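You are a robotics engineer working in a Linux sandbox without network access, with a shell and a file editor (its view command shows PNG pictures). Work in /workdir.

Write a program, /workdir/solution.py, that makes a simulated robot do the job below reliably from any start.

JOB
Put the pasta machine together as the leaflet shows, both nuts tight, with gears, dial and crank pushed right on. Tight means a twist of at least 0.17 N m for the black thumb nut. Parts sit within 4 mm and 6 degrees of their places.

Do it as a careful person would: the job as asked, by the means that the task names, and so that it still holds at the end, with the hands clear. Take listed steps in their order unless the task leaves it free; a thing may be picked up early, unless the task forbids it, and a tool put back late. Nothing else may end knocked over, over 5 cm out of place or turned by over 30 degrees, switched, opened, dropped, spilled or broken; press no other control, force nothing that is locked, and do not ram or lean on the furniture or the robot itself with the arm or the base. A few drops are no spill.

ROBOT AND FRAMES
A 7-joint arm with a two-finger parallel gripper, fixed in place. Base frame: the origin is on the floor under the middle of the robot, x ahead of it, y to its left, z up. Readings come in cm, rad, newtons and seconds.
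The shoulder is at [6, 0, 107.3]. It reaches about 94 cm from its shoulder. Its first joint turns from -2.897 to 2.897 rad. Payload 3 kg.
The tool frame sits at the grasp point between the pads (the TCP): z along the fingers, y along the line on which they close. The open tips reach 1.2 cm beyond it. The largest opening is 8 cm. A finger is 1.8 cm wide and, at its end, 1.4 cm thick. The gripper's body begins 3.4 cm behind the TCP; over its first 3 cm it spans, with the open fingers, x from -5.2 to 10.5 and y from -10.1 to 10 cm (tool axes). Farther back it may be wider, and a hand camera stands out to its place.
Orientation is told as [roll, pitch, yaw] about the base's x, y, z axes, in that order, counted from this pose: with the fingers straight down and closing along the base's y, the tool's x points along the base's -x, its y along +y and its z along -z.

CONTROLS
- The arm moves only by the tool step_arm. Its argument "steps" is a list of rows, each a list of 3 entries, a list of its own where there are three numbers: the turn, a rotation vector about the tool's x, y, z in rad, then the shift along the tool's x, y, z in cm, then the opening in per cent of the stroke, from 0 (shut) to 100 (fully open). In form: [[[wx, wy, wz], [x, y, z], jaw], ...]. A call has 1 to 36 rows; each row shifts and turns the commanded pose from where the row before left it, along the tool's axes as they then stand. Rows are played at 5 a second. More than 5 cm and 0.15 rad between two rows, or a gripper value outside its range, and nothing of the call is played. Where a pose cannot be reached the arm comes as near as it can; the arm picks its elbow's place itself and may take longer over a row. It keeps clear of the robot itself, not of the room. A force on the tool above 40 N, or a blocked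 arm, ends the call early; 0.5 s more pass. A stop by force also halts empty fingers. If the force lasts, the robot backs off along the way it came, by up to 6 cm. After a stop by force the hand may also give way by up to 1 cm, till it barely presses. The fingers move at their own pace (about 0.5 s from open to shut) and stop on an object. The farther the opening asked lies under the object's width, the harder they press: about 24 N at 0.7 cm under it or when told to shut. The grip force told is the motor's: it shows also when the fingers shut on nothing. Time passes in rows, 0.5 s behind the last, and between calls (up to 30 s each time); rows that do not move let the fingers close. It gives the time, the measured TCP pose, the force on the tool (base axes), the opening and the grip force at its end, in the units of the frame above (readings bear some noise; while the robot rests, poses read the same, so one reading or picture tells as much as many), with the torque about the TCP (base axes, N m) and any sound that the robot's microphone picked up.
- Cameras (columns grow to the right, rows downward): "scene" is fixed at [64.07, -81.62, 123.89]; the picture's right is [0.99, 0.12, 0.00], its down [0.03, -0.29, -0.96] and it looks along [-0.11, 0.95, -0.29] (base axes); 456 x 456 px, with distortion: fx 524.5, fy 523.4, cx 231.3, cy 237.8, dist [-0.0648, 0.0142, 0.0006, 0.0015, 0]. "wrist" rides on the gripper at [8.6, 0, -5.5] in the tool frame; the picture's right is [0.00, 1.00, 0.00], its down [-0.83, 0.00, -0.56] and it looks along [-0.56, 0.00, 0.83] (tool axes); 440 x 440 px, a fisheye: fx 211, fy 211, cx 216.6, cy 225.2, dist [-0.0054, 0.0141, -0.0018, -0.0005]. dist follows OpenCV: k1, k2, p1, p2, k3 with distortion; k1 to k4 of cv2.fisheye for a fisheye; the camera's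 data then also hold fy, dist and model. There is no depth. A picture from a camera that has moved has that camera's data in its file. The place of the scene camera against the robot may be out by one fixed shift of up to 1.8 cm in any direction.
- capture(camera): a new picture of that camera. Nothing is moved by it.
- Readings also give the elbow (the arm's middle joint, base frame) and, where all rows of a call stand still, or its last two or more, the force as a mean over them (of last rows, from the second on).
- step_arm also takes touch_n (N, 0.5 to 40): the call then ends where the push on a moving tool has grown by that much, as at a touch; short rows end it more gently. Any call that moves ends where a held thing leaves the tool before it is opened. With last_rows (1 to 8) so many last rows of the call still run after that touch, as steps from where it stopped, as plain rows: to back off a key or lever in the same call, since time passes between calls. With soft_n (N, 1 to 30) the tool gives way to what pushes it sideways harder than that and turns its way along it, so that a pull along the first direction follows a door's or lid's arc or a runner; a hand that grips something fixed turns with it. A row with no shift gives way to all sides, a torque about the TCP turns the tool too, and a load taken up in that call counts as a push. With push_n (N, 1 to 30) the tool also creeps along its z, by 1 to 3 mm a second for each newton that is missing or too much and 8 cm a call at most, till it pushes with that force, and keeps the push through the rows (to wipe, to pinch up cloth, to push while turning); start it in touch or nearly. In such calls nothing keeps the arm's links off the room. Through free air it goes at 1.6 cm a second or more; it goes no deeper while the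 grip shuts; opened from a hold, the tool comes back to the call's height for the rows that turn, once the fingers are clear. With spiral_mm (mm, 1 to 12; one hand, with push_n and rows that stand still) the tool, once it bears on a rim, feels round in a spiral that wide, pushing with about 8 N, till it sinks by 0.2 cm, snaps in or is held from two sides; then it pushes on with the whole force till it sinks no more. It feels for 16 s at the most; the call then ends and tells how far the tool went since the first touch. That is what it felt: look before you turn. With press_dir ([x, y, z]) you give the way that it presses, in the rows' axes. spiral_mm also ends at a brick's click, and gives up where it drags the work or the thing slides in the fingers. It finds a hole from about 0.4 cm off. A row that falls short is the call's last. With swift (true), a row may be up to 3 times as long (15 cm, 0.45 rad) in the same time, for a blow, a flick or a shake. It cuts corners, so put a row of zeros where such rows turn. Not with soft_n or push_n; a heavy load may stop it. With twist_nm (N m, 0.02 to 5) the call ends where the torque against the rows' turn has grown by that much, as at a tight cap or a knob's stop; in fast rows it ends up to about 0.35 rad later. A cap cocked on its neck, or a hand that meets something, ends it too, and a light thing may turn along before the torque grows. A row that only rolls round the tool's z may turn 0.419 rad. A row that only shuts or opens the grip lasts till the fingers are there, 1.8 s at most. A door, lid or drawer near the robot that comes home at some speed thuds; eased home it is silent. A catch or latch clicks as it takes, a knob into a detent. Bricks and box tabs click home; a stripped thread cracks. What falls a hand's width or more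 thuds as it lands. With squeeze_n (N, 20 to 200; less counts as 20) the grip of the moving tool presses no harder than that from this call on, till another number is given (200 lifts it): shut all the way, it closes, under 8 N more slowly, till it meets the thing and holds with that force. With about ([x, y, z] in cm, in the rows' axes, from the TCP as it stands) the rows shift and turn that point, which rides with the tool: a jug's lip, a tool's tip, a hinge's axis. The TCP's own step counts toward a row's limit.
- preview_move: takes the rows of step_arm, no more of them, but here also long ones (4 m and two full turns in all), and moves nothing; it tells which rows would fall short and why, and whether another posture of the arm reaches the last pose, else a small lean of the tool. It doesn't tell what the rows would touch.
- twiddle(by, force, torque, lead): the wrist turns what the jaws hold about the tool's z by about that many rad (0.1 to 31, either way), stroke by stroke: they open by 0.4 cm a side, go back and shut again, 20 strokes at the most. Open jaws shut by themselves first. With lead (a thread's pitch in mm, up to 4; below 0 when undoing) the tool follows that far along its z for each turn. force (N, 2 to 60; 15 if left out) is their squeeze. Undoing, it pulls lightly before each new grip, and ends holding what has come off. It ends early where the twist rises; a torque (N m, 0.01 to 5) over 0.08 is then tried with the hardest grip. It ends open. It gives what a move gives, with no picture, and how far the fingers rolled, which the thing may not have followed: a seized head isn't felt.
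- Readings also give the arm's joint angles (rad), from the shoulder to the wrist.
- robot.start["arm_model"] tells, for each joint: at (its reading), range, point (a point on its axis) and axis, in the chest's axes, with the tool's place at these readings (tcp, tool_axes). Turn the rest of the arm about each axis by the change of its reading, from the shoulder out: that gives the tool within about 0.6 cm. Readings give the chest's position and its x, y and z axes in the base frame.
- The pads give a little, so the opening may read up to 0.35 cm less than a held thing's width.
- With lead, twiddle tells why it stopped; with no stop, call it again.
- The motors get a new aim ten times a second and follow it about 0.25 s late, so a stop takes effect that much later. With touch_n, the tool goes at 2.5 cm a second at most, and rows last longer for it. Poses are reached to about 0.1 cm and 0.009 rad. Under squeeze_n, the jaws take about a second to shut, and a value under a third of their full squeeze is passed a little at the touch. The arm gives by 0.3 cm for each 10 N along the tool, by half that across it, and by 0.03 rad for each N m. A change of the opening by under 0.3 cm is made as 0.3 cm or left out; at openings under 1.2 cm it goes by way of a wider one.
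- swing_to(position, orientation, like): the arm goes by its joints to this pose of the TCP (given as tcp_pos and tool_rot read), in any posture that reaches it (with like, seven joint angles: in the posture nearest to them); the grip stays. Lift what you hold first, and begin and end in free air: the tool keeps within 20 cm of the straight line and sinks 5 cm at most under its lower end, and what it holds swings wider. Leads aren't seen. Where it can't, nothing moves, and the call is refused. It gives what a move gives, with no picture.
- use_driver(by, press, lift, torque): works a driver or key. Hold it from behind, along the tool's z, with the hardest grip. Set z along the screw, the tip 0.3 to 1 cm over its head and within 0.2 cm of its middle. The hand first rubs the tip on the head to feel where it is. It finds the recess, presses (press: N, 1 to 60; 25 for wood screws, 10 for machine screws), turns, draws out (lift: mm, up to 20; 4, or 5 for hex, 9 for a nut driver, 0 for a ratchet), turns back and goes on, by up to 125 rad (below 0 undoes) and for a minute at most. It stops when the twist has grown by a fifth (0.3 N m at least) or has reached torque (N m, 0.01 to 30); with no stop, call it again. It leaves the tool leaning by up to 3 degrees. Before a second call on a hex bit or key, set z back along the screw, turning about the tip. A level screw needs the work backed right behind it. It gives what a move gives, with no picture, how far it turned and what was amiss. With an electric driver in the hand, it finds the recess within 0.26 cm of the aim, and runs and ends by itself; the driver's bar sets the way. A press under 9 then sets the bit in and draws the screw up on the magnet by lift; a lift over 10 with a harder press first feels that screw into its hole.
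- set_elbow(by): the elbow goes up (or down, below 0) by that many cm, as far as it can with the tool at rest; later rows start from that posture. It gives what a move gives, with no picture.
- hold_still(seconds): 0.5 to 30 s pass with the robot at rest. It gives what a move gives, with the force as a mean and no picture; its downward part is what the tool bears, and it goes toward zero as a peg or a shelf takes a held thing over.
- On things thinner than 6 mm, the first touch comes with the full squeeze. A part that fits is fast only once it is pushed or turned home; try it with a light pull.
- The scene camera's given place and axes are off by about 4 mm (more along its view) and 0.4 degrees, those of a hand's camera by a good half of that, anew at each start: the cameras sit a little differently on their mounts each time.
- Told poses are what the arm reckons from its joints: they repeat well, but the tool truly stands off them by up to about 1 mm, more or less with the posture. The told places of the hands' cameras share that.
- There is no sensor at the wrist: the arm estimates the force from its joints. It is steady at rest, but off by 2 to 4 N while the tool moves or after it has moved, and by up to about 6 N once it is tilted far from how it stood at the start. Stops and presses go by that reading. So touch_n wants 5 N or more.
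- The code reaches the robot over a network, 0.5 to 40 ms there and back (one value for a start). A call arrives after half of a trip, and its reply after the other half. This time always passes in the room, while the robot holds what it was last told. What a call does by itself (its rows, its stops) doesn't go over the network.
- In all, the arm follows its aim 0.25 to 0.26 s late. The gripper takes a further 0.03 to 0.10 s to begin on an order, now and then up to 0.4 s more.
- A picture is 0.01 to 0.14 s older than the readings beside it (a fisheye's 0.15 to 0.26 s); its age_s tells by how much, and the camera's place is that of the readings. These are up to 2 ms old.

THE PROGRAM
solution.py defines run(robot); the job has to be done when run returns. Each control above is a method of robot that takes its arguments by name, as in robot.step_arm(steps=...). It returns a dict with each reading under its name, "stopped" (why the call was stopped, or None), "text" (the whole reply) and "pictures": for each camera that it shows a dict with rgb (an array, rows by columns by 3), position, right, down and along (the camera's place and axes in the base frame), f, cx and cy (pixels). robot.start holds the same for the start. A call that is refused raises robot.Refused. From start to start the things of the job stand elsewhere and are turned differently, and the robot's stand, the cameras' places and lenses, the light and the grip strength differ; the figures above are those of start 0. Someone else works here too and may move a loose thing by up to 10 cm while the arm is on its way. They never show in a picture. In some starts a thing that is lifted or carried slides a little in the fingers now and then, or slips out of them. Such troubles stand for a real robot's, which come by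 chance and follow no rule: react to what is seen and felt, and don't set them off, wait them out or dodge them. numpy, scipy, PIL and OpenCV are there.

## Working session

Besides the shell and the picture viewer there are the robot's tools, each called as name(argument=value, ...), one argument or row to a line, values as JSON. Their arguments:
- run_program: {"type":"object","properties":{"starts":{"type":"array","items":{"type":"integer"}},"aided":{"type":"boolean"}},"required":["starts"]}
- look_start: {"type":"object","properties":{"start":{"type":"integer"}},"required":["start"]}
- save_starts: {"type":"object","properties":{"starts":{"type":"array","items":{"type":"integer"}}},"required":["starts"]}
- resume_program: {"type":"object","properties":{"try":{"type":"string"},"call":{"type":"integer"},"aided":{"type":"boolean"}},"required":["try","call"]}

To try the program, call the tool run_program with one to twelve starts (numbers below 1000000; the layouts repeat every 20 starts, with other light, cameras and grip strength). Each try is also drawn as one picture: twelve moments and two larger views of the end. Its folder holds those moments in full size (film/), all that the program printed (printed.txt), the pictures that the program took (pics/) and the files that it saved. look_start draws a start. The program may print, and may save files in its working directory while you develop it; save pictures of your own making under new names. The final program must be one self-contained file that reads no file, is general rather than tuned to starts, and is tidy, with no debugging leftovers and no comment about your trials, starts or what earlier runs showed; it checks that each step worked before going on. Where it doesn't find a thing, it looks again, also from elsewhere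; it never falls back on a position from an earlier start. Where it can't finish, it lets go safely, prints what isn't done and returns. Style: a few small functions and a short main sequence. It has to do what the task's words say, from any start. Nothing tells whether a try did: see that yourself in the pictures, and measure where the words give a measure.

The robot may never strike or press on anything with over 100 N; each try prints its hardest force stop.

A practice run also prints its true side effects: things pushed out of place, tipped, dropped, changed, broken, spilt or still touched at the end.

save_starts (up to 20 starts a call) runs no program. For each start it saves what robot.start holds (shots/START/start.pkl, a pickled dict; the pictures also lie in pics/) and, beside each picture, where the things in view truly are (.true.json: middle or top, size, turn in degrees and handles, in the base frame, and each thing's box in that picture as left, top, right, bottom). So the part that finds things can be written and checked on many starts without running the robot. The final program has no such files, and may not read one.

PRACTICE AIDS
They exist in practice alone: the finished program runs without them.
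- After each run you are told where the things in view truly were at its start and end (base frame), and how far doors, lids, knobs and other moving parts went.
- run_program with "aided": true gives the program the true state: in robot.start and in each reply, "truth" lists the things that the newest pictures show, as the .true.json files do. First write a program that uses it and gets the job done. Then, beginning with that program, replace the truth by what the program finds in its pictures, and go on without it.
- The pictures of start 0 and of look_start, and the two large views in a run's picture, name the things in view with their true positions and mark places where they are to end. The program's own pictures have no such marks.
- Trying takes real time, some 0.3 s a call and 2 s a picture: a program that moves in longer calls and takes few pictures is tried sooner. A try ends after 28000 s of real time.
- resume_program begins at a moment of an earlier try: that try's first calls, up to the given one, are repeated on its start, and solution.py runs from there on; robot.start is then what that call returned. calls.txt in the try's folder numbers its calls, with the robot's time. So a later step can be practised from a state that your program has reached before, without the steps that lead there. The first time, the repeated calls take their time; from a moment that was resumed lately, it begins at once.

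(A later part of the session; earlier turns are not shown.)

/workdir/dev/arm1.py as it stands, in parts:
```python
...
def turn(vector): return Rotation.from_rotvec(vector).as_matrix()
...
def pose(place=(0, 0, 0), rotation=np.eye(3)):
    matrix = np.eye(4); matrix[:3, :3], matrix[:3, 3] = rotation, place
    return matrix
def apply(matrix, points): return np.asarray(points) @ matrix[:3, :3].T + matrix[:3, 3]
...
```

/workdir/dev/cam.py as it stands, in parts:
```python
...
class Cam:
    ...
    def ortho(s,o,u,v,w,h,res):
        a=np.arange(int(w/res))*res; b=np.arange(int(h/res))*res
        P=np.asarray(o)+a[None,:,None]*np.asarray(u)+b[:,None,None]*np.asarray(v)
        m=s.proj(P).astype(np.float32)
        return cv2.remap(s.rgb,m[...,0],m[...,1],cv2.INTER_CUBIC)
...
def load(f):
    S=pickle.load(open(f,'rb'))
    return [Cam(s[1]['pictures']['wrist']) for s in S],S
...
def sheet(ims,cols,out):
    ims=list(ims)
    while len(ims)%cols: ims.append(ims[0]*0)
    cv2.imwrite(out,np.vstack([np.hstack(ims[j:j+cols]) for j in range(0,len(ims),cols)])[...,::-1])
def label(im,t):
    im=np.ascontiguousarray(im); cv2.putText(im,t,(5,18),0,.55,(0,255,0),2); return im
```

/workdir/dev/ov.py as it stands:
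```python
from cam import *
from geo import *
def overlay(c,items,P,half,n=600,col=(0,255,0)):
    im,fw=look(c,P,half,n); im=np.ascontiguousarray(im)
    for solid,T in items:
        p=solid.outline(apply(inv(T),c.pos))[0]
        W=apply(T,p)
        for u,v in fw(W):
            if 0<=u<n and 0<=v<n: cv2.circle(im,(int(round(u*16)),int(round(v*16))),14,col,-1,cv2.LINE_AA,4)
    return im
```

run_program(
  starts=[0,1,2,5,6,8,10,11,13,15,16,19],
  aided=true,
)

```text
start 0: the program ran to its end; ended at 42 s after 36 calls; force stops 0; side effects: none; picture: runs/009_start0/film.png
truly, at the start (base frame, cm): pasta machine frame middle [43.6, 44.3, 80.6], turned -36.0 degrees; lower bearing middle [5.7, 61.2, 76.3], turned -179.0 degrees; upper bearing middle [24.6, 79.1, 76.5], turned 132.0 degrees; roller wiper middle [31.0, 69.1, 76.4], turned -46.0 degrees; pasta roller middle [74.4, 24.2, 76.9], turned -138.0 degrees; brass gear middle [56.2, 18.6, 76.9], turned 127.0 degrees; lower bearing middle [21.2, 47.8, 76.5], turned 69.0 degrees; upper bearing middle [30.5, 58.1, 76.5], turned -46.0 degrees; roller wiper middle [34.6, 72.6, 76.4], turned -46.0 degrees; pasta roller middle [79.0, 28.0, 76.9], turned -138.0 degrees; brass gear middle [60.1, 14.0, 76.9], turned 127.0 degrees; thickness dial middle [13.7, 59.7, 77.2], turned 130.0 degrees; pasta crank middle [19.0, 67.7, 76.9], turned -136.0 degrees; roller cover middle [66.6, 20.3, 76.4], turned -50.0 degrees; feed hopper middle [63.3, 47.7, 77.2], turned -45.0 degrees; flour catcher middle [51.6, 59.4, 76.6], turned -45.0 degrees
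truly, at the end (base frame, cm): pasta machine frame middle [43.6, 44.3, 80.6], turned -36.0 degrees; lower bearing middle [5.7, 61.2, 76.3], turned -179.0 degrees; upper bearing middle [24.6, 79.1, 76.5], turned 132.0 degrees; roller wiper middle [31.0, 69.1, 76.4], turned -46.0 degrees; pasta roller middle [74.4, 24.2, 76.9], turned -138.0 degrees; brass gear middle [56.2, 18.6, 76.9], turned 127.0 degrees; lower bearing middle [21.2, 47.8, 76.5], turned 69.0 degrees; upper bearing middle [30.5, 58.1, 76.5], turned -46.0 degrees; roller wiper middle [34.6, 72.6, 76.4], turned -46.0 degrees; pasta roller middle [79.0, 28.0, 76.9], turned -138.0 degrees; brass gear middle [60.1, 14.0, 76.9], turned 127.0 degrees; thickness dial middle [13.7, 59.7, 77.2], turned 130.0 degrees; pasta crank middle [19.0, 67.7, 76.9], turned -136.0 degrees; roller cover middle [66.6, 20.3, 76.4], turned -50.0 degrees; feed hopper middle [63.3, 47.7, 77.2], turned -45.0 degrees; flour catcher middle [51.6, 59.4, 76.6], turned -45.0 degrees

start 1: the program ran to its end; ended at 42 s after 36 calls; force stops 0; side effects: none; picture: runs/009_start1/film.png
truly, at the start (base frame, cm): pasta machine frame middle [38.0, -26.2, 80.6], turned -147.0 degrees; lower bearing middle [70.9, -2.6, 76.5], turned -39.0 degrees; upper bearing middle [58.2, -8.7, 76.5], turned -131.0 degrees; roller wiper middle [65.6, -12.4, 76.4], turned -131.0 degrees; pasta roller middle [19.4, -54.4, 76.9], turned 138.0 degrees; brass gear middle [11.9, -37.0, 76.9], turned 43.0 degrees; lower bearing middle [59.2, 9.4, 76.5], turned 105.0 degrees; upper bearing middle [54.6, -12.8, 76.5], turned -131.0 degrees; roller wiper middle [69.4, -15.7, 76.4], turned -131.0 degrees; pasta roller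 middle [23.7, -58.6, 76.9], turned 138.0 degrees; brass gear middle [7.7, -41.3, 76.9], turned 43.0 degrees; thickness dial middle [54.8, 4.1, 77.2], turned 47.0 degrees; pasta crank middle [63.2, -0.6, 76.9], turned 139.0 degrees; roller cover middle [14.6, -47.1, 76.4], turned -134.0 degrees; feed hopper middle [44.2, -45.6, 77.2], turned -135.0 degrees; flour catcher middle [55.9, -34.0, 76.6], turned -135.0 degrees
truly, at the end (base frame, cm): pasta machine frame middle [38.0, -26.2, 80.6], turned -147.0 degrees; lower bearing middle [70.9, -2.6, 76.5], turned -39.0 degrees; upper bearing middle [58.2, -8.7, 76.5], turned -131.0 degrees; roller wiper middle [65.6, -12.4, 76.4], turned -131.0 degrees; pasta roller middle [19.4, -54.4, 76.9], turned 138.0 degrees; brass gear middle [11.9, -37.0, 76.9], turned 43.0 degrees; lower bearing middle [59.2, 9.4, 76.5], turned 105.0 degrees; upper bearing middle [54.6, -12.8, 76.5], turned -131.0 degrees; roller wiper middle [69.4, -15.7, 76.4], turned -131.0 degrees; pasta roller middle [23.7, -58.6, 76.9], turned 138.0 degrees; brass gear middle [7.7, -41.3, 76.9], turned 43.0 degrees; thickness dial middle [54.8, 4.1, 77.2], turned 47.0 degrees; pasta crank middle [63.2, -0.6, 76.9], turned 139.0 degrees; roller cover middle [14.6, -47.1, 76.4], turned -134.0 degrees; feed hopper middle [44.2, -45.6, 77.2], turned -135.0 degrees; flour catcher middle [55.9, -34.0, 76.6], turned -135.0 degrees

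start 2: the program ran to its end; ended at 45 s after 36 calls; force stops 0; side effects: none; picture: runs/009_start2/film.png
truly, at the start (base frame, cm): pasta machine frame middle [37.0, 32.5, 80.6], turned -21.0 degrees; lower bearing middle [18.3, 54.2, 76.5], turned -176.0 degrees; upper bearing middle [13.1, 71.2, 76.5], turned 134.0 degrees; roller wiper middle [22.6, 61.5, 76.4], turned -45.0 degrees; pasta roller middle [69.7, 13.5, 76.9], turned -146.0 degrees; brass gear middle [51.0, 10.5, 76.9], turned 119.0 degrees; lower bearing middle [10.5, 44.5, 76.5], turned -96.0 degrees; upper bearing middle [22.3, 50.6, 76.5], turned -45.0 degrees; roller wiper middle [26.2, 65.1, 76.4], turned -45.0 degrees; pasta roller middle [74.8, 16.6, 76.9], turned -146.0 degrees; brass gear middle [54.1, 5.4, 76.9], turned 119.0 degrees; thickness dial middle [5.4, 51.9, 77.2], turned 133.0 degrees; pasta crank middle [10.6, 60.0, 76.9], turned -135.0 degrees; roller cover middle [61.4, 10.7, 76.4], turned -58.0 degrees; feed hopper middle [56.2, 40.7, 77.2], turned -45.0 degrees; flour catcher middle [44.5, 52.3, 76.6], turned -45.0 degrees
truly, at the end (base frame, cm): pasta machine frame middle [37.0, 32.5, 80.6], turned -21.0 degrees; lower bearing middle [18.3, 54.2, 76.5], turned -176.0 degrees; upper bearing middle [13.1, 71.2, 76.5], turned 134.0 degrees; roller wiper middle [22.6, 61.5, 76.4], turned -45.0 degrees; pasta roller middle [69.7, 13.5, 76.9], turned -146.0 degrees; brass gear middle [51.0, 10.5, 76.9], turned 119.0 degrees; lower bearing middle [10.5, 44.5, 76.5], turned -96.0 degrees; upper bearing middle [22.3, 50.6, 76.5], turned -45.0 degrees; roller wiper middle [26.2, 65.1, 76.4], turned -45.0 degrees; pasta roller middle [74.8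, 16.6, 76.9], turned -146.0 degrees; brass gear middle [54.1, 5.4, 76.9], turned 119.0 degrees; thickness dial middle [5.4, 51.9, 77.2], turned 133.0 degrees; pasta crank middle [10.6, 60.0, 76.9], turned -135.0 degrees; roller cover middle [61.4, 10.7, 76.4], turned -58.0 degrees; feed hopper middle [56.2, 40.7, 77.2], turned -45.0 degrees; flour catcher middle [44.5, 52.3, 76.6], turned -45.0 degrees

start 5: the program ran to its end; ended at 39 s after 36 calls; force stops 0; side effects: none; picture: runs/009_start5/film.png
truly, at the start (base frame, cm): pasta machine frame middle [48.5, 34.2, 80.6], turned -63.0 degrees; lower bearing middle [13.7, 55.1, 76.5], turned -108.0 degrees; upper bearing middle [22.6, 66.7, 76.5], turned -117.0 degrees; roller wiper middle [34.4, 61.4, 76.4], turned -40.0 degrees; pasta roller middle [78.8, 17.3, 76.9], turned -133.0 degrees; brass gear middle [61.2, 10.2, 76.9], turned 132.0 degrees; lower bearing middle [27.6, 40.7, 76.5], turned 173.0 degrees; upper bearing middle [32.0, 59.4, 76.5], turned -116.0 degrees; roller wiper middle [37.6, 65.2, 76.4], turned -40.0 degrees; pasta roller middle [83.1, 21.6, 76.9], turned -133.0 degrees; brass gear middle [65.5, 5.9, 76.9], turned 132.0 degrees; thickness dial middle [18.2, 50.1, 77.2], turned 138.0 degrees; pasta crank middle [22.6, 58.7, 76.9], turned -130.0 degrees; roller cover middle [71.4, 12.7, 76.4], turned -45.0 degrees; feed hopper middle [75.4, 39.4, 77.2], turned 137.0 degrees; flour catcher middle [58.7, 52.3, 76.6], turned -45.0 degrees
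truly, at the end (base frame, cm): pasta machine frame middle [48.5, 34.2, 80.6], turned -63.0 degrees; lower bearing middle [13.7, 55.1, 76.5], turned -108.0 degrees; upper bearing middle [22.6, 66.7, 76.5], turned -117.0 degrees; roller wiper middle [34.4, 61.4, 76.4], turned -40.0 degrees; pasta roller middle [78.8, 17.3, 76.9], turned -133.0 degrees; brass gear middle [61.2, 10.2, 76.9], turned 132.0 degrees; lower bearing middle [27.6, 40.7, 76.5], turned 173.0 degrees; upper bearing middle [32.0, 59.4, 76.5], turned -116.0 degrees; roller wiper middle [37.6, 65.2, 76.4], turned -40.0 degrees; pasta roller middle [83.1, 21.6, 76.9], turned -133.0 degrees; brass gear middle [65.5, 5.9, 76.9], turned 132.0 degrees; thickness dial middle [18.2, 50.1, 77.2], turned 138.0 degrees; pasta crank middle [22.6, 58.7, 76.9], turned -130.0 degrees; roller cover middle [71.4, 12.7, 76.4], turned -45.0 degrees; feed hopper middle [75.4, 39.4, 77.2], turned 137.0 degrees; flour catcher middle [58.7, 52.3, 76.6], turned -45.0 degrees

start 6: the program ran to its end; ended at 43 s after 36 calls; force stops 0; side effects: none; picture: runs/009_start6/film.png
truly, at the start (base frame, cm): pasta machine frame middle [52.6, 38.1, 80.6], turned -62.0 degrees; lower bearing middle [37.5, 57.7, 76.5], turned 168.0 degrees; upper bearing middle [31.5, 75.1, 76.5], turned 169.0 degrees; roller wiper middle [40.3, 65.1, 76.4], turned -45.0 degrees; pasta roller middle [82.7, 21.3, 76.9], turned -133.0 degrees; brass gear middle [65.1, 14.1, 76.9], turned 132.0 degrees; lower bearing middle [29.5, 44.6, 76.5], turned -112.0 degrees; upper bearing middle [14.4, 57.9, 76.4], turned 88.0 degrees; roller wiper middle [43.8, 68.6, 76.4], turned -45.0 degrees; pasta roller middle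 [87.0, 25.5, 76.9], turned -133.0 degrees; brass gear middle [69.4, 9.9, 76.9], turned 132.0 degrees; thickness dial middle [23.1, 55.4, 77.2], turned 130.0 degrees; pasta crank middle [28.3, 63.5, 76.9], turned -135.0 degrees; roller cover middle [75.3, 16.7, 76.4], turned -45.0 degrees; feed hopper middle [73.9, 44.2, 77.2], turned -45.0 degrees; flour catcher middle [62.2, 55.9, 76.6], turned -45.0 degrees
truly, at the end (base frame, cm): pasta machine frame middle [52.6, 38.1, 80.6], turned -62.0 degrees; lower bearing middle [37.5, 57.7, 76.5], turned 168.0 degrees; upper bearing middle [31.5, 75.1, 76.5], turned 169.0 degrees; roller wiper middle [40.3, 65.1, 76.4], turned -45.0 degrees; pasta roller middle [82.7, 21.3, 76.9], turned -133.0 degrees; brass gear middle [65.1, 14.1, 76.9], turned 132.0 degrees; lower bearing middle [29.5, 44.6, 76.5], turned -112.0 degrees; upper bearing middle [14.4, 57.9, 76.4], turned 88.0 degrees; roller wiper middle [43.8, 68.6, 76.4], turned -45.0 degrees; pasta roller middle [87.0, 25.5, 76.9], turned -133.0 degrees; brass gear middle [69.4, 9.9, 76.9], turned 132.0 degrees; thickness dial middle [23.1, 55.4, 77.2], turned 130.0 degrees; pasta crank middle [28.3, 63.5, 76.9], turned -135.0 degrees; roller cover middle [75.3, 16.7, 76.4], turned -45.0 degrees; feed hopper middle [73.9, 44.2, 77.2], turned -45.0 degrees; flour catcher middle [62.2, 55.9, 76.6], turned -45.0 degrees

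start 8: the program ran to its end; ended at 44 s after 36 calls; force stops 0; side effects: none; picture: runs/009_start8/film.png
truly, at the start (base frame, cm): pasta machine frame middle [45.7, 39.3, 80.6], turned -30.0 degrees; lower bearing middle [25.8, 78.9, 76.5], turned 113.0 degrees; upper bearing middle [27.1, 63.0, 76.5], turned -47.0 degrees; roller wiper middle [31.6, 69.9, 76.4], turned -47.0 degrees; pasta roller middle [74.2, 22.7, 76.9], turned -136.0 degrees; brass gear middle [56.3, 16.3, 76.9], turned 129.0 degrees; lower bearing middle [23.9, 52.5, 76.5], turned -47.0 degrees; upper bearing middle [10.3, 64.1, 76.5], turned 123.0 degrees; roller wiper middle [35.3, 73.3, 76.4], turned -47.0 degrees; pasta roller middle [78.7, 26.8, 76.9], turned -136.0 degrees; brass gear middle [60.4, 11.9, 76.9], turned 129.0 degrees; thickness dial middle [14.0, 61.0, 77.2], turned 133.0 degrees; pasta crank middle [19.6, 68.8, 76.9], turned -137.0 degrees; roller cover middle [66.6, 18.5, 76.4], turned -47.0 degrees; feed hopper middle [63.3, 47.7, 77.2], turned -45.0 degrees; flour catcher middle [51.6, 59.4, 76.6], turned -45.0 degrees
truly, at the end (base frame, cm): pasta machine frame middle [45.7, 39.3, 80.6], turned -30.0 degrees; lower bearing middle [25.8, 78.9, 76.5], turned 113.0 degrees; upper bearing middle [27.1, 63.0, 76.5], turned -47.0 degrees; roller wiper middle [31.6, 69.9, 76.4], turned -47.0 degrees; pasta roller middle [74.2, 22.7, 76.9], turned -136.0 degrees; brass gear middle [56.3, 16.3, 76.9], turned 129.0 degrees; lower bearing middle [23.9, 52.5, 76.5], turned -47.0 degrees; upper bearing middle [10.3, 64.1, 76.5], turned 123.0 degrees; roller wiper middle [35.3, 73.3, 76.4], turned -47.0 degrees; pasta roller middle [78.7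, 26.8, 76.9], turned -136.0 degrees; brass gear middle [60.4, 11.9, 76.9], turned 129.0 degrees; thickness dial middle [14.0, 61.0, 77.2], turned 133.0 degrees; pasta crank middle [19.6, 68.8, 76.9], turned -137.0 degrees; roller cover middle [66.6, 18.5, 76.4], turned -47.0 degrees; feed hopper middle [63.3, 47.7, 77.2], turned -45.0 degrees; flour catcher middle [51.6, 59.4, 76.6], turned -45.0 degrees

start 10: the program ran to its end; ended at 41 s after 36 calls; force stops 0; side effects: none; picture: runs/009_start10/film.png
truly, at the start (base frame, cm): pasta machine frame middle [40.9, 35.2, 80.6], turned -65.0 degrees; lower bearing middle [7.1, 49.5, 75.3], turned 127.0 degrees; upper bearing middle [22.3, 49.2, 76.5], turned -49.0 degrees; roller wiper middle [29.7, 61.5, 76.4], turned -45.0 degrees; pasta roller middle [73.5, 15.9, 76.9], turned -138.0 degrees; brass gear middle [55.4, 10.1, 76.9], turned 128.0 degrees; lower bearing middle [23.5, 73.0, 76.5], turned 132.0 degrees; upper bearing middle [31.8, 50.9, 76.5], turned 22.0 degrees; roller wiper middle [33.2, 65.1, 76.4], turned -45.0 degrees; pasta roller middle [78.1, 19.8, 76.9], turned -138.0 degrees; brass gear middle [59.4, 5.5, 76.9], turned 128.0 degrees; thickness dial middle [12.5, 51.9, 77.2], turned 132.0 degrees; pasta crank middle [17.7, 60.0, 76.9], turned -135.0 degrees; roller cover middle [65.8, 11.9, 76.4], turned -49.0 degrees; feed hopper middle [63.3, 40.7, 77.2], turned -45.0 degrees; flour catcher middle [51.6, 52.3, 76.6], turned -45.0 degrees
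truly, at the end (base frame, cm): pasta machine frame middle [40.9, 35.2, 80.6], turned -65.0 degrees; lower bearing middle [7.1, 49.5, 75.3], turned 127.0 degrees; upper bearing middle [22.3, 49.2, 76.5], turned -49.0 degrees; roller wiper middle [29.7, 61.5, 76.4], turned -45.0 degrees; pasta roller middle [73.5, 15.9, 76.9], turned -138.0 degrees; brass gear middle [55.4, 10.1, 76.9], turned 128.0 degrees; lower bearing middle [23.5, 73.0, 76.5], turned 132.0 degrees; upper bearing middle [31.8, 50.9, 76.5], turned 22.0 degrees; roller wiper middle [33.2, 65.1, 76.4], turned -45.0 degrees; pasta roller middle [78.1, 19.8, 76.9], turned -138.0 degrees; brass gear middle [59.4, 5.5, 76.9], turned 128.0 degrees; thickness dial middle [12.5, 51.9, 77.2], turned 132.0 degrees; pasta crank middle [17.7, 60.0, 76.9], turned -135.0 degrees; roller cover middle [65.8, 11.9, 76.4], turned -49.0 degrees; feed hopper middle [63.3, 40.7, 77.2], turned -45.0 degrees; flour catcher middle [51.6, 52.3, 76.6], turned -45.0 degrees

start 11: the program ran to its end; ended at 40 s after 36 calls; force stops 0; side effects: none; picture: runs/009_start11/film.png
truly, at the start (base frame, cm): pasta machine frame middle [34.3, 32.9, 80.6], turned -62.0 degrees; lower bearing middle [16.4, 47.0, 76.5], turned 46.0 degrees; upper bearing middle [19.0, 52.9, 76.5], turned 41.0 degrees; roller wiper middle [23.8, 62.5, 76.4], turned -47.0 degrees; pasta roller middle [71.2, 13.7, 76.9], turned -159.0 degrees; brass gear middle [52.2, 14.9, 76.9], turned 106.0 degrees; lower bearing middle [16.0, 38.0, 75.3], turned 59.0 degrees; upper bearing middle [14.0, 69.9, 76.5], turned -175.0 degrees; roller wiper middle [27.4, 65.9, 76.4], turned -47.0 degrees; pasta roller middle [76.9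, 15.6, 76.9], turned -159.0 degrees; brass gear middle [54.2, 9.3, 76.9], turned 106.0 degrees; thickness dial middle [6.2, 53.5, 77.2], turned 127.0 degrees; pasta crank middle [11.7, 61.4, 76.9], turned -137.0 degrees; roller cover middle [62.5, 12.8, 76.4], turned -71.0 degrees; feed hopper middle [56.2, 40.7, 77.2], turned -45.0 degrees; flour catcher middle [44.5, 52.3, 76.6], turned -45.0 degrees
truly, at the end (base frame, cm): pasta machine frame middle [34.3, 32.9, 80.6], turned -62.0 degrees; lower bearing middle [16.4, 47.0, 76.5], turned 46.0 degrees; upper bearing middle [19.0, 52.9, 76.5], turned 41.0 degrees; roller wiper middle [23.8, 62.5, 76.4], turned -47.0 degrees; pasta roller middle [71.2, 13.7, 76.9], turned -159.0 degrees; brass gear middle [52.2, 14.9, 76.9], turned 106.0 degrees; lower bearing middle [16.0, 38.0, 75.3], turned 59.0 degrees; upper bearing middle [14.0, 69.9, 76.5], turned -175.0 degrees; roller wiper middle [27.4, 65.9, 76.4], turned -47.0 degrees; pasta roller middle [76.9, 15.6, 76.9], turned -159.0 degrees; brass gear middle [54.2, 9.3, 76.9], turned 106.0 degrees; thickness dial middle [6.2, 53.5, 77.2], turned 127.0 degrees; pasta crank middle [11.7, 61.4, 76.9], turned -137.0 degrees; roller cover middle [62.5, 12.8, 76.4], turned -71.0 degrees; feed hopper middle [56.2, 40.7, 77.2], turned -45.0 degrees; flour catcher middle [44.5, 52.3, 76.6], turned -45.0 degrees

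start 13: the program ran to its end; ended at 42 s after 36 calls; force stops 0; side effects: none; picture: runs/009_start13/film.png
truly, at the start (base frame, cm): pasta machine frame middle [65.3, 5.9, 80.6], turned -92.0 degrees; lower bearing middle [54.4, 30.2, 76.5], turned -90.0 degrees; upper bearing middle [51.7, 25.6, 76.4], turned 97.0 degrees; roller wiper middle [75.1, 33.9, 76.4], turned -90.0 degrees; pasta roller middle [73.7, -30.8, 76.9], turned -180.0 degrees; brass gear middle [56.4, -23.0, 76.9], turned 85.0 degrees; lower bearing middle [66.9, 28.3, 76.5], turned 88.0 degrees; upper bearing middle [81.3, 44.0, 76.5], turned 88.0 degrees; roller wiper middle [80.1, 33.9, 76.4], turned -90.0 degrees; pasta roller middle [79.7, -30.9, 76.9], turned -180.0 degrees; brass gear middle [56.3, -29.0, 76.9], turned 85.0 degrees; thickness dial middle [56.1, 39.1, 77.2], turned 85.0 degrees; pasta crank middle [65.5, 41.2, 76.9], turned -180.0 degrees; roller cover middle [65.3, -28.6, 76.4], turned -91.0 degrees; feed hopper middle [83.5, -6.0, 77.2], turned -90.0 degrees; flour catcher middle [83.5, 10.5, 76.6], turned -90.0 degrees
truly, at the end (base frame, cm): pasta machine frame middle [65.3, 5.9, 80.6], turned -92.0 degrees; lower bearing middle [54.4, 30.2, 76.5], turned -90.0 degrees; upper bearing middle [51.7, 25.6, 76.4], turned 97.0 degrees; roller wiper middle [75.1, 33.9, 76.4], turned -90.0 degrees; pasta roller middle [73.7, -30.8, 76.9], turned -180.0 degrees; brass gear middle [56.4, -23.0, 76.9], turned 85.0 degrees; lower bearing middle [66.9, 28.3, 76.5], turned 88.0 degrees; upper bearing middle [81.3, 44.0, 76.5], turned 88.0 degrees; roller wiper middle [80.1, 33.9, 76.4], turned -90.0 degrees; pasta roller middle [79.7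, -30.9, 76.9], turned -180.0 degrees; brass gear middle [56.3, -29.0, 76.9], turned 85.0 degrees; thickness dial middle [56.1, 39.1, 77.2], turned 85.0 degrees; pasta crank middle [65.5, 41.2, 76.9], turned -180.0 degrees; roller cover middle [65.3, -28.6, 76.4], turned -91.0 degrees; feed hopper middle [83.5, -6.0, 77.2], turned -90.0 degrees; flour catcher middle [83.5, 10.5, 76.6], turned -90.0 degrees

start 15: the program ran to its end; ended at 40 s after 36 calls; force stops 0; side effects: none; picture: runs/009_start15/film.png
truly, at the start (base frame, cm): pasta machine frame middle [33.3, 42.4, 80.6], turned -47.0 degrees; lower bearing middle [5.4, 54.1, 76.5], turned 91.0 degrees; upper bearing middle [10.5, 81.0, 76.5], turned 125.0 degrees; roller wiper middle [19.1, 72.1, 76.4], turned -45.0 degrees; pasta roller middle [63.8, 25.1, 76.9], turned -143.0 degrees; brass gear middle [45.2, 20.9, 76.9], turned 122.0 degrees; lower bearing middle [30.6, 66.4, 75.3], turned 5.0 degrees; upper bearing middle [13.7, 57.7, 76.5], turned -92.0 degrees; roller wiper middle [22.6, 75.7, 76.4], turned -45.0 degrees; pasta roller middle [68.6, 28.6, 76.9], turned -143.0 degrees; brass gear middle [48.7, 16.0, 76.9], turned 122.0 degrees; thickness dial middle [1.9, 62.5, 77.2], turned 133.0 degrees; pasta crank middle [7.1, 70.6, 76.9], turned -135.0 degrees; roller cover middle [55.7, 21.8, 76.4], turned -54.0 degrees; feed hopper middle [52.7, 51.3, 77.2], turned -45.0 degrees; flour catcher middle [41.0, 62.9, 76.6], turned -45.0 degrees
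truly, at the end (base frame, cm): pasta machine frame middle [33.3, 42.4, 80.6], turned -47.0 degrees; lower bearing middle [5.4, 54.1, 76.5], turned 91.0 degrees; upper bearing middle [10.5, 81.0, 76.5], turned 125.0 degrees; roller wiper middle [19.1, 72.1, 76.4], turned -45.0 degrees; pasta roller middle [63.8, 25.1, 76.9], turned -143.0 degrees; brass gear middle [45.2, 20.9, 76.9], turned 122.0 degrees; lower bearing middle [30.6, 66.4, 75.3], turned 5.0 degrees; upper bearing middle [13.7, 57.7, 76.5], turned -92.0 degrees; roller wiper middle [22.6, 75.7, 76.4], turned -45.0 degrees; pasta roller middle [68.6, 28.6, 76.9], turned -143.0 degrees; brass gear middle [48.7, 16.0, 76.9], turned 122.0 degrees; thickness dial middle [1.9, 62.5, 77.2], turned 133.0 degrees; pasta crank middle [7.1, 70.6, 76.9], turned -135.0 degrees; roller cover middle [55.7, 21.8, 76.4], turned -54.0 degrees; feed hopper middle [52.7, 51.3, 77.2], turned -45.0 degrees; flour catcher middle [41.0, 62.9, 76.6], turned -45.0 degrees

start 16: the program ran to its end; ended at 41 s after 36 calls; force stops 0; side effects: none; picture: runs/009_start16/film.png
truly, at the start (base frame, cm): pasta machine frame middle [52.9, 29.5, 80.6], turned -50.0 degrees; lower bearing middle [11.0, 52.7, 76.5], turned 131.0 degrees; upper bearing middle [26.4, 46.8, 76.5], turned -20.0 degrees; roller wiper middle [31.4, 58.9, 76.4], turned -43.0 degrees; pasta roller middle [75.3, 13.8, 76.9], turned -134.0 degrees; brass gear middle [57.7, 6.6, 76.9], turned 132.0 degrees; lower bearing middle [33.1, 60.5, 76.5], turned 47.0 degrees; upper bearing middle [43.6, 58.1, 76.5], turned 133.0 degrees; roller wiper middle [34.8, 62.6, 76.4], turned -43.0 degrees; pasta roller middle [79.5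, 18.0, 76.9], turned -133.0 degrees; brass gear middle [61.9, 2.4, 76.9], turned 132.0 degrees; thickness dial middle [14.5, 48.7, 77.2], turned 134.0 degrees; pasta crank middle [19.4, 57.0, 76.9], turned -133.0 degrees; roller cover middle [67.9, 9.2, 76.4], turned -45.0 degrees; feed hopper middle [66.8, 37.1, 77.2], turned -45.0 degrees; flour catcher middle [55.2, 48.8, 76.6], turned -45.0 degrees
truly, at the end (base frame, cm): pasta machine frame middle [52.9, 29.5, 80.6], turned -50.0 degrees; lower bearing middle [11.0, 52.7, 76.5], turned 131.0 degrees; upper bearing middle [26.4, 46.8, 76.5], turned -20.0 degrees; roller wiper middle [31.4, 58.9, 76.4], turned -43.0 degrees; pasta roller middle [75.3, 13.8, 76.9], turned -134.0 degrees; brass gear middle [57.7, 6.6, 76.9], turned 132.0 degrees; lower bearing middle [33.1, 60.5, 76.5], turned 47.0 degrees; upper bearing middle [43.6, 58.1, 76.5], turned 133.0 degrees; roller wiper middle [34.8, 62.6, 76.4], turned -43.0 degrees; pasta roller middle [79.5, 18.0, 76.9], turned -133.0 degrees; brass gear middle [61.9, 2.4, 76.9], turned 132.0 degrees; thickness dial middle [14.5, 48.7, 77.2], turned 134.0 degrees; pasta crank middle [19.4, 57.0, 76.9], turned -133.0 degrees; roller cover middle [67.9, 9.2, 76.4], turned -45.0 degrees; feed hopper middle [66.8, 37.1, 77.2], turned -45.0 degrees; flour catcher middle [55.2, 48.8, 76.6], turned -45.0 degrees

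start 19: the program ran to its end; ended at 41 s after 36 calls; force stops 0; side effects: none; picture: runs/009_start19/film.png
truly, at the start (base frame, cm): pasta machine frame middle [33.3, 40.4, 80.6], turned -48.0 degrees; lower bearing middle [-0.1, 52.4, 76.5], turned 115.0 degrees; upper bearing middle [7.1, 58.4, 76.5], turned 117.0 degrees; roller wiper middle [16.0, 68.8, 76.4], turned -44.0 degrees; pasta roller middle [57.6, 23.7, 76.9], turned -133.0 degrees; brass gear middle [40.1, 16.4, 76.9], turned 132.0 degrees; lower bearing middle [8.2, 52.5, 76.5], turned 138.0 degrees; upper bearing middle [15.9, 57.9, 76.5], turned -44.0 degrees; roller wiper middle [19.5, 72.5, 76.4], turned -44.0 degrees; pasta roller middle [61.8, 28.0, 76.9], turned -133.0 degrees; brass gear middle [44.3, 12.2, 76.9], turned 132.0 degrees; thickness dial middle [-1.0, 58.8, 77.2], turned 131.0 degrees; pasta crank middle [4.0, 67.0, 76.9], turned -134.0 degrees; roller cover middle [50.2, 19.1, 76.4], turned -45.0 degrees; feed hopper middle [51.9, 47.5, 77.2], turned 130.0 degrees; flour catcher middle [37.5, 59.4, 76.6], turned -45.0 degrees
truly, at the end (base frame, cm): pasta machine frame middle [33.3, 40.4, 80.6], turned -48.0 degrees; lower bearing middle [-0.1, 52.4, 76.5], turned 115.0 degrees; upper bearing middle [7.1, 58.4, 76.5], turned 117.0 degrees; roller wiper middle [16.0, 68.8, 76.4], turned -44.0 degrees; pasta roller middle [57.6, 23.7, 76.9], turned -133.0 degrees; brass gear middle [40.1, 16.4, 76.9], turned 132.0 degrees; lower bearing middle [8.2, 52.5, 76.5], turned 138.0 degrees; upper bearing middle [15.9, 57.9, 76.5], turned -44.0 degrees; roller wiper middle [19.5, 72.5, 76.4], turned -44.0 degrees; pasta roller middle [61.8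, 28.0, 76.9], turned -133.0 degrees; brass gear middle [44.3, 12.2, 76.9], turned 132.0 degrees; thickness dial middle [-1.0, 58.8, 77.2], turned 131.0 degrees; pasta crank middle [4.0, 67.0, 76.9], turned -134.0 degrees; roller cover middle [50.2, 19.1, 76.4], turned -45.0 degrees; feed hopper middle [51.9, 47.5, 77.2], turned 130.0 degrees; flour catcher middle [37.5, 59.4, 76.6], turned -45.0 degrees
```

```bash
cd /workdir/dev; cat > s1.py <<'EOF'
from ov import *
import sys
ims=[]
for st in map(int,sys.argv[1:]):
    C,S=load(f'../runs/009_start{st}/shots.pkl')
    f=S[-1][1]['truth'][0]; F=pose(np.array(f['centre'])-6.1*Z,turn(Z*np.radians(f['yaw'])))
    o=apply(F,[-56,36,2]); res=.12; w,h=112,64
    a=np.arange(int(w/res))*res; b=np.arange(int(h/res))*res
    P=o+a[None,:,None]*F[:3,0]-b[:,None,None]*F[:3,1]
    cs=[c for c,s in zip(C,S) if s[0]=='survey']
    d=np.array([np.linalg.norm(P-c.pos,axis=-1) for c in cs]).argmin(0)
    im=np.zeros(P.shape,np.uint8)
    for i,c in enumerate(cs): im[d==i]=c.ortho(o,F[:3,0],-F[:3,1],w,h,res)[d==i]
    ims.append(label(im,str(st)))
sheet(ims,2,'../v/a.png')
EOF
python3 s1.py 0 1 10 11 15 16 13 19
```

```text
(no output)
```

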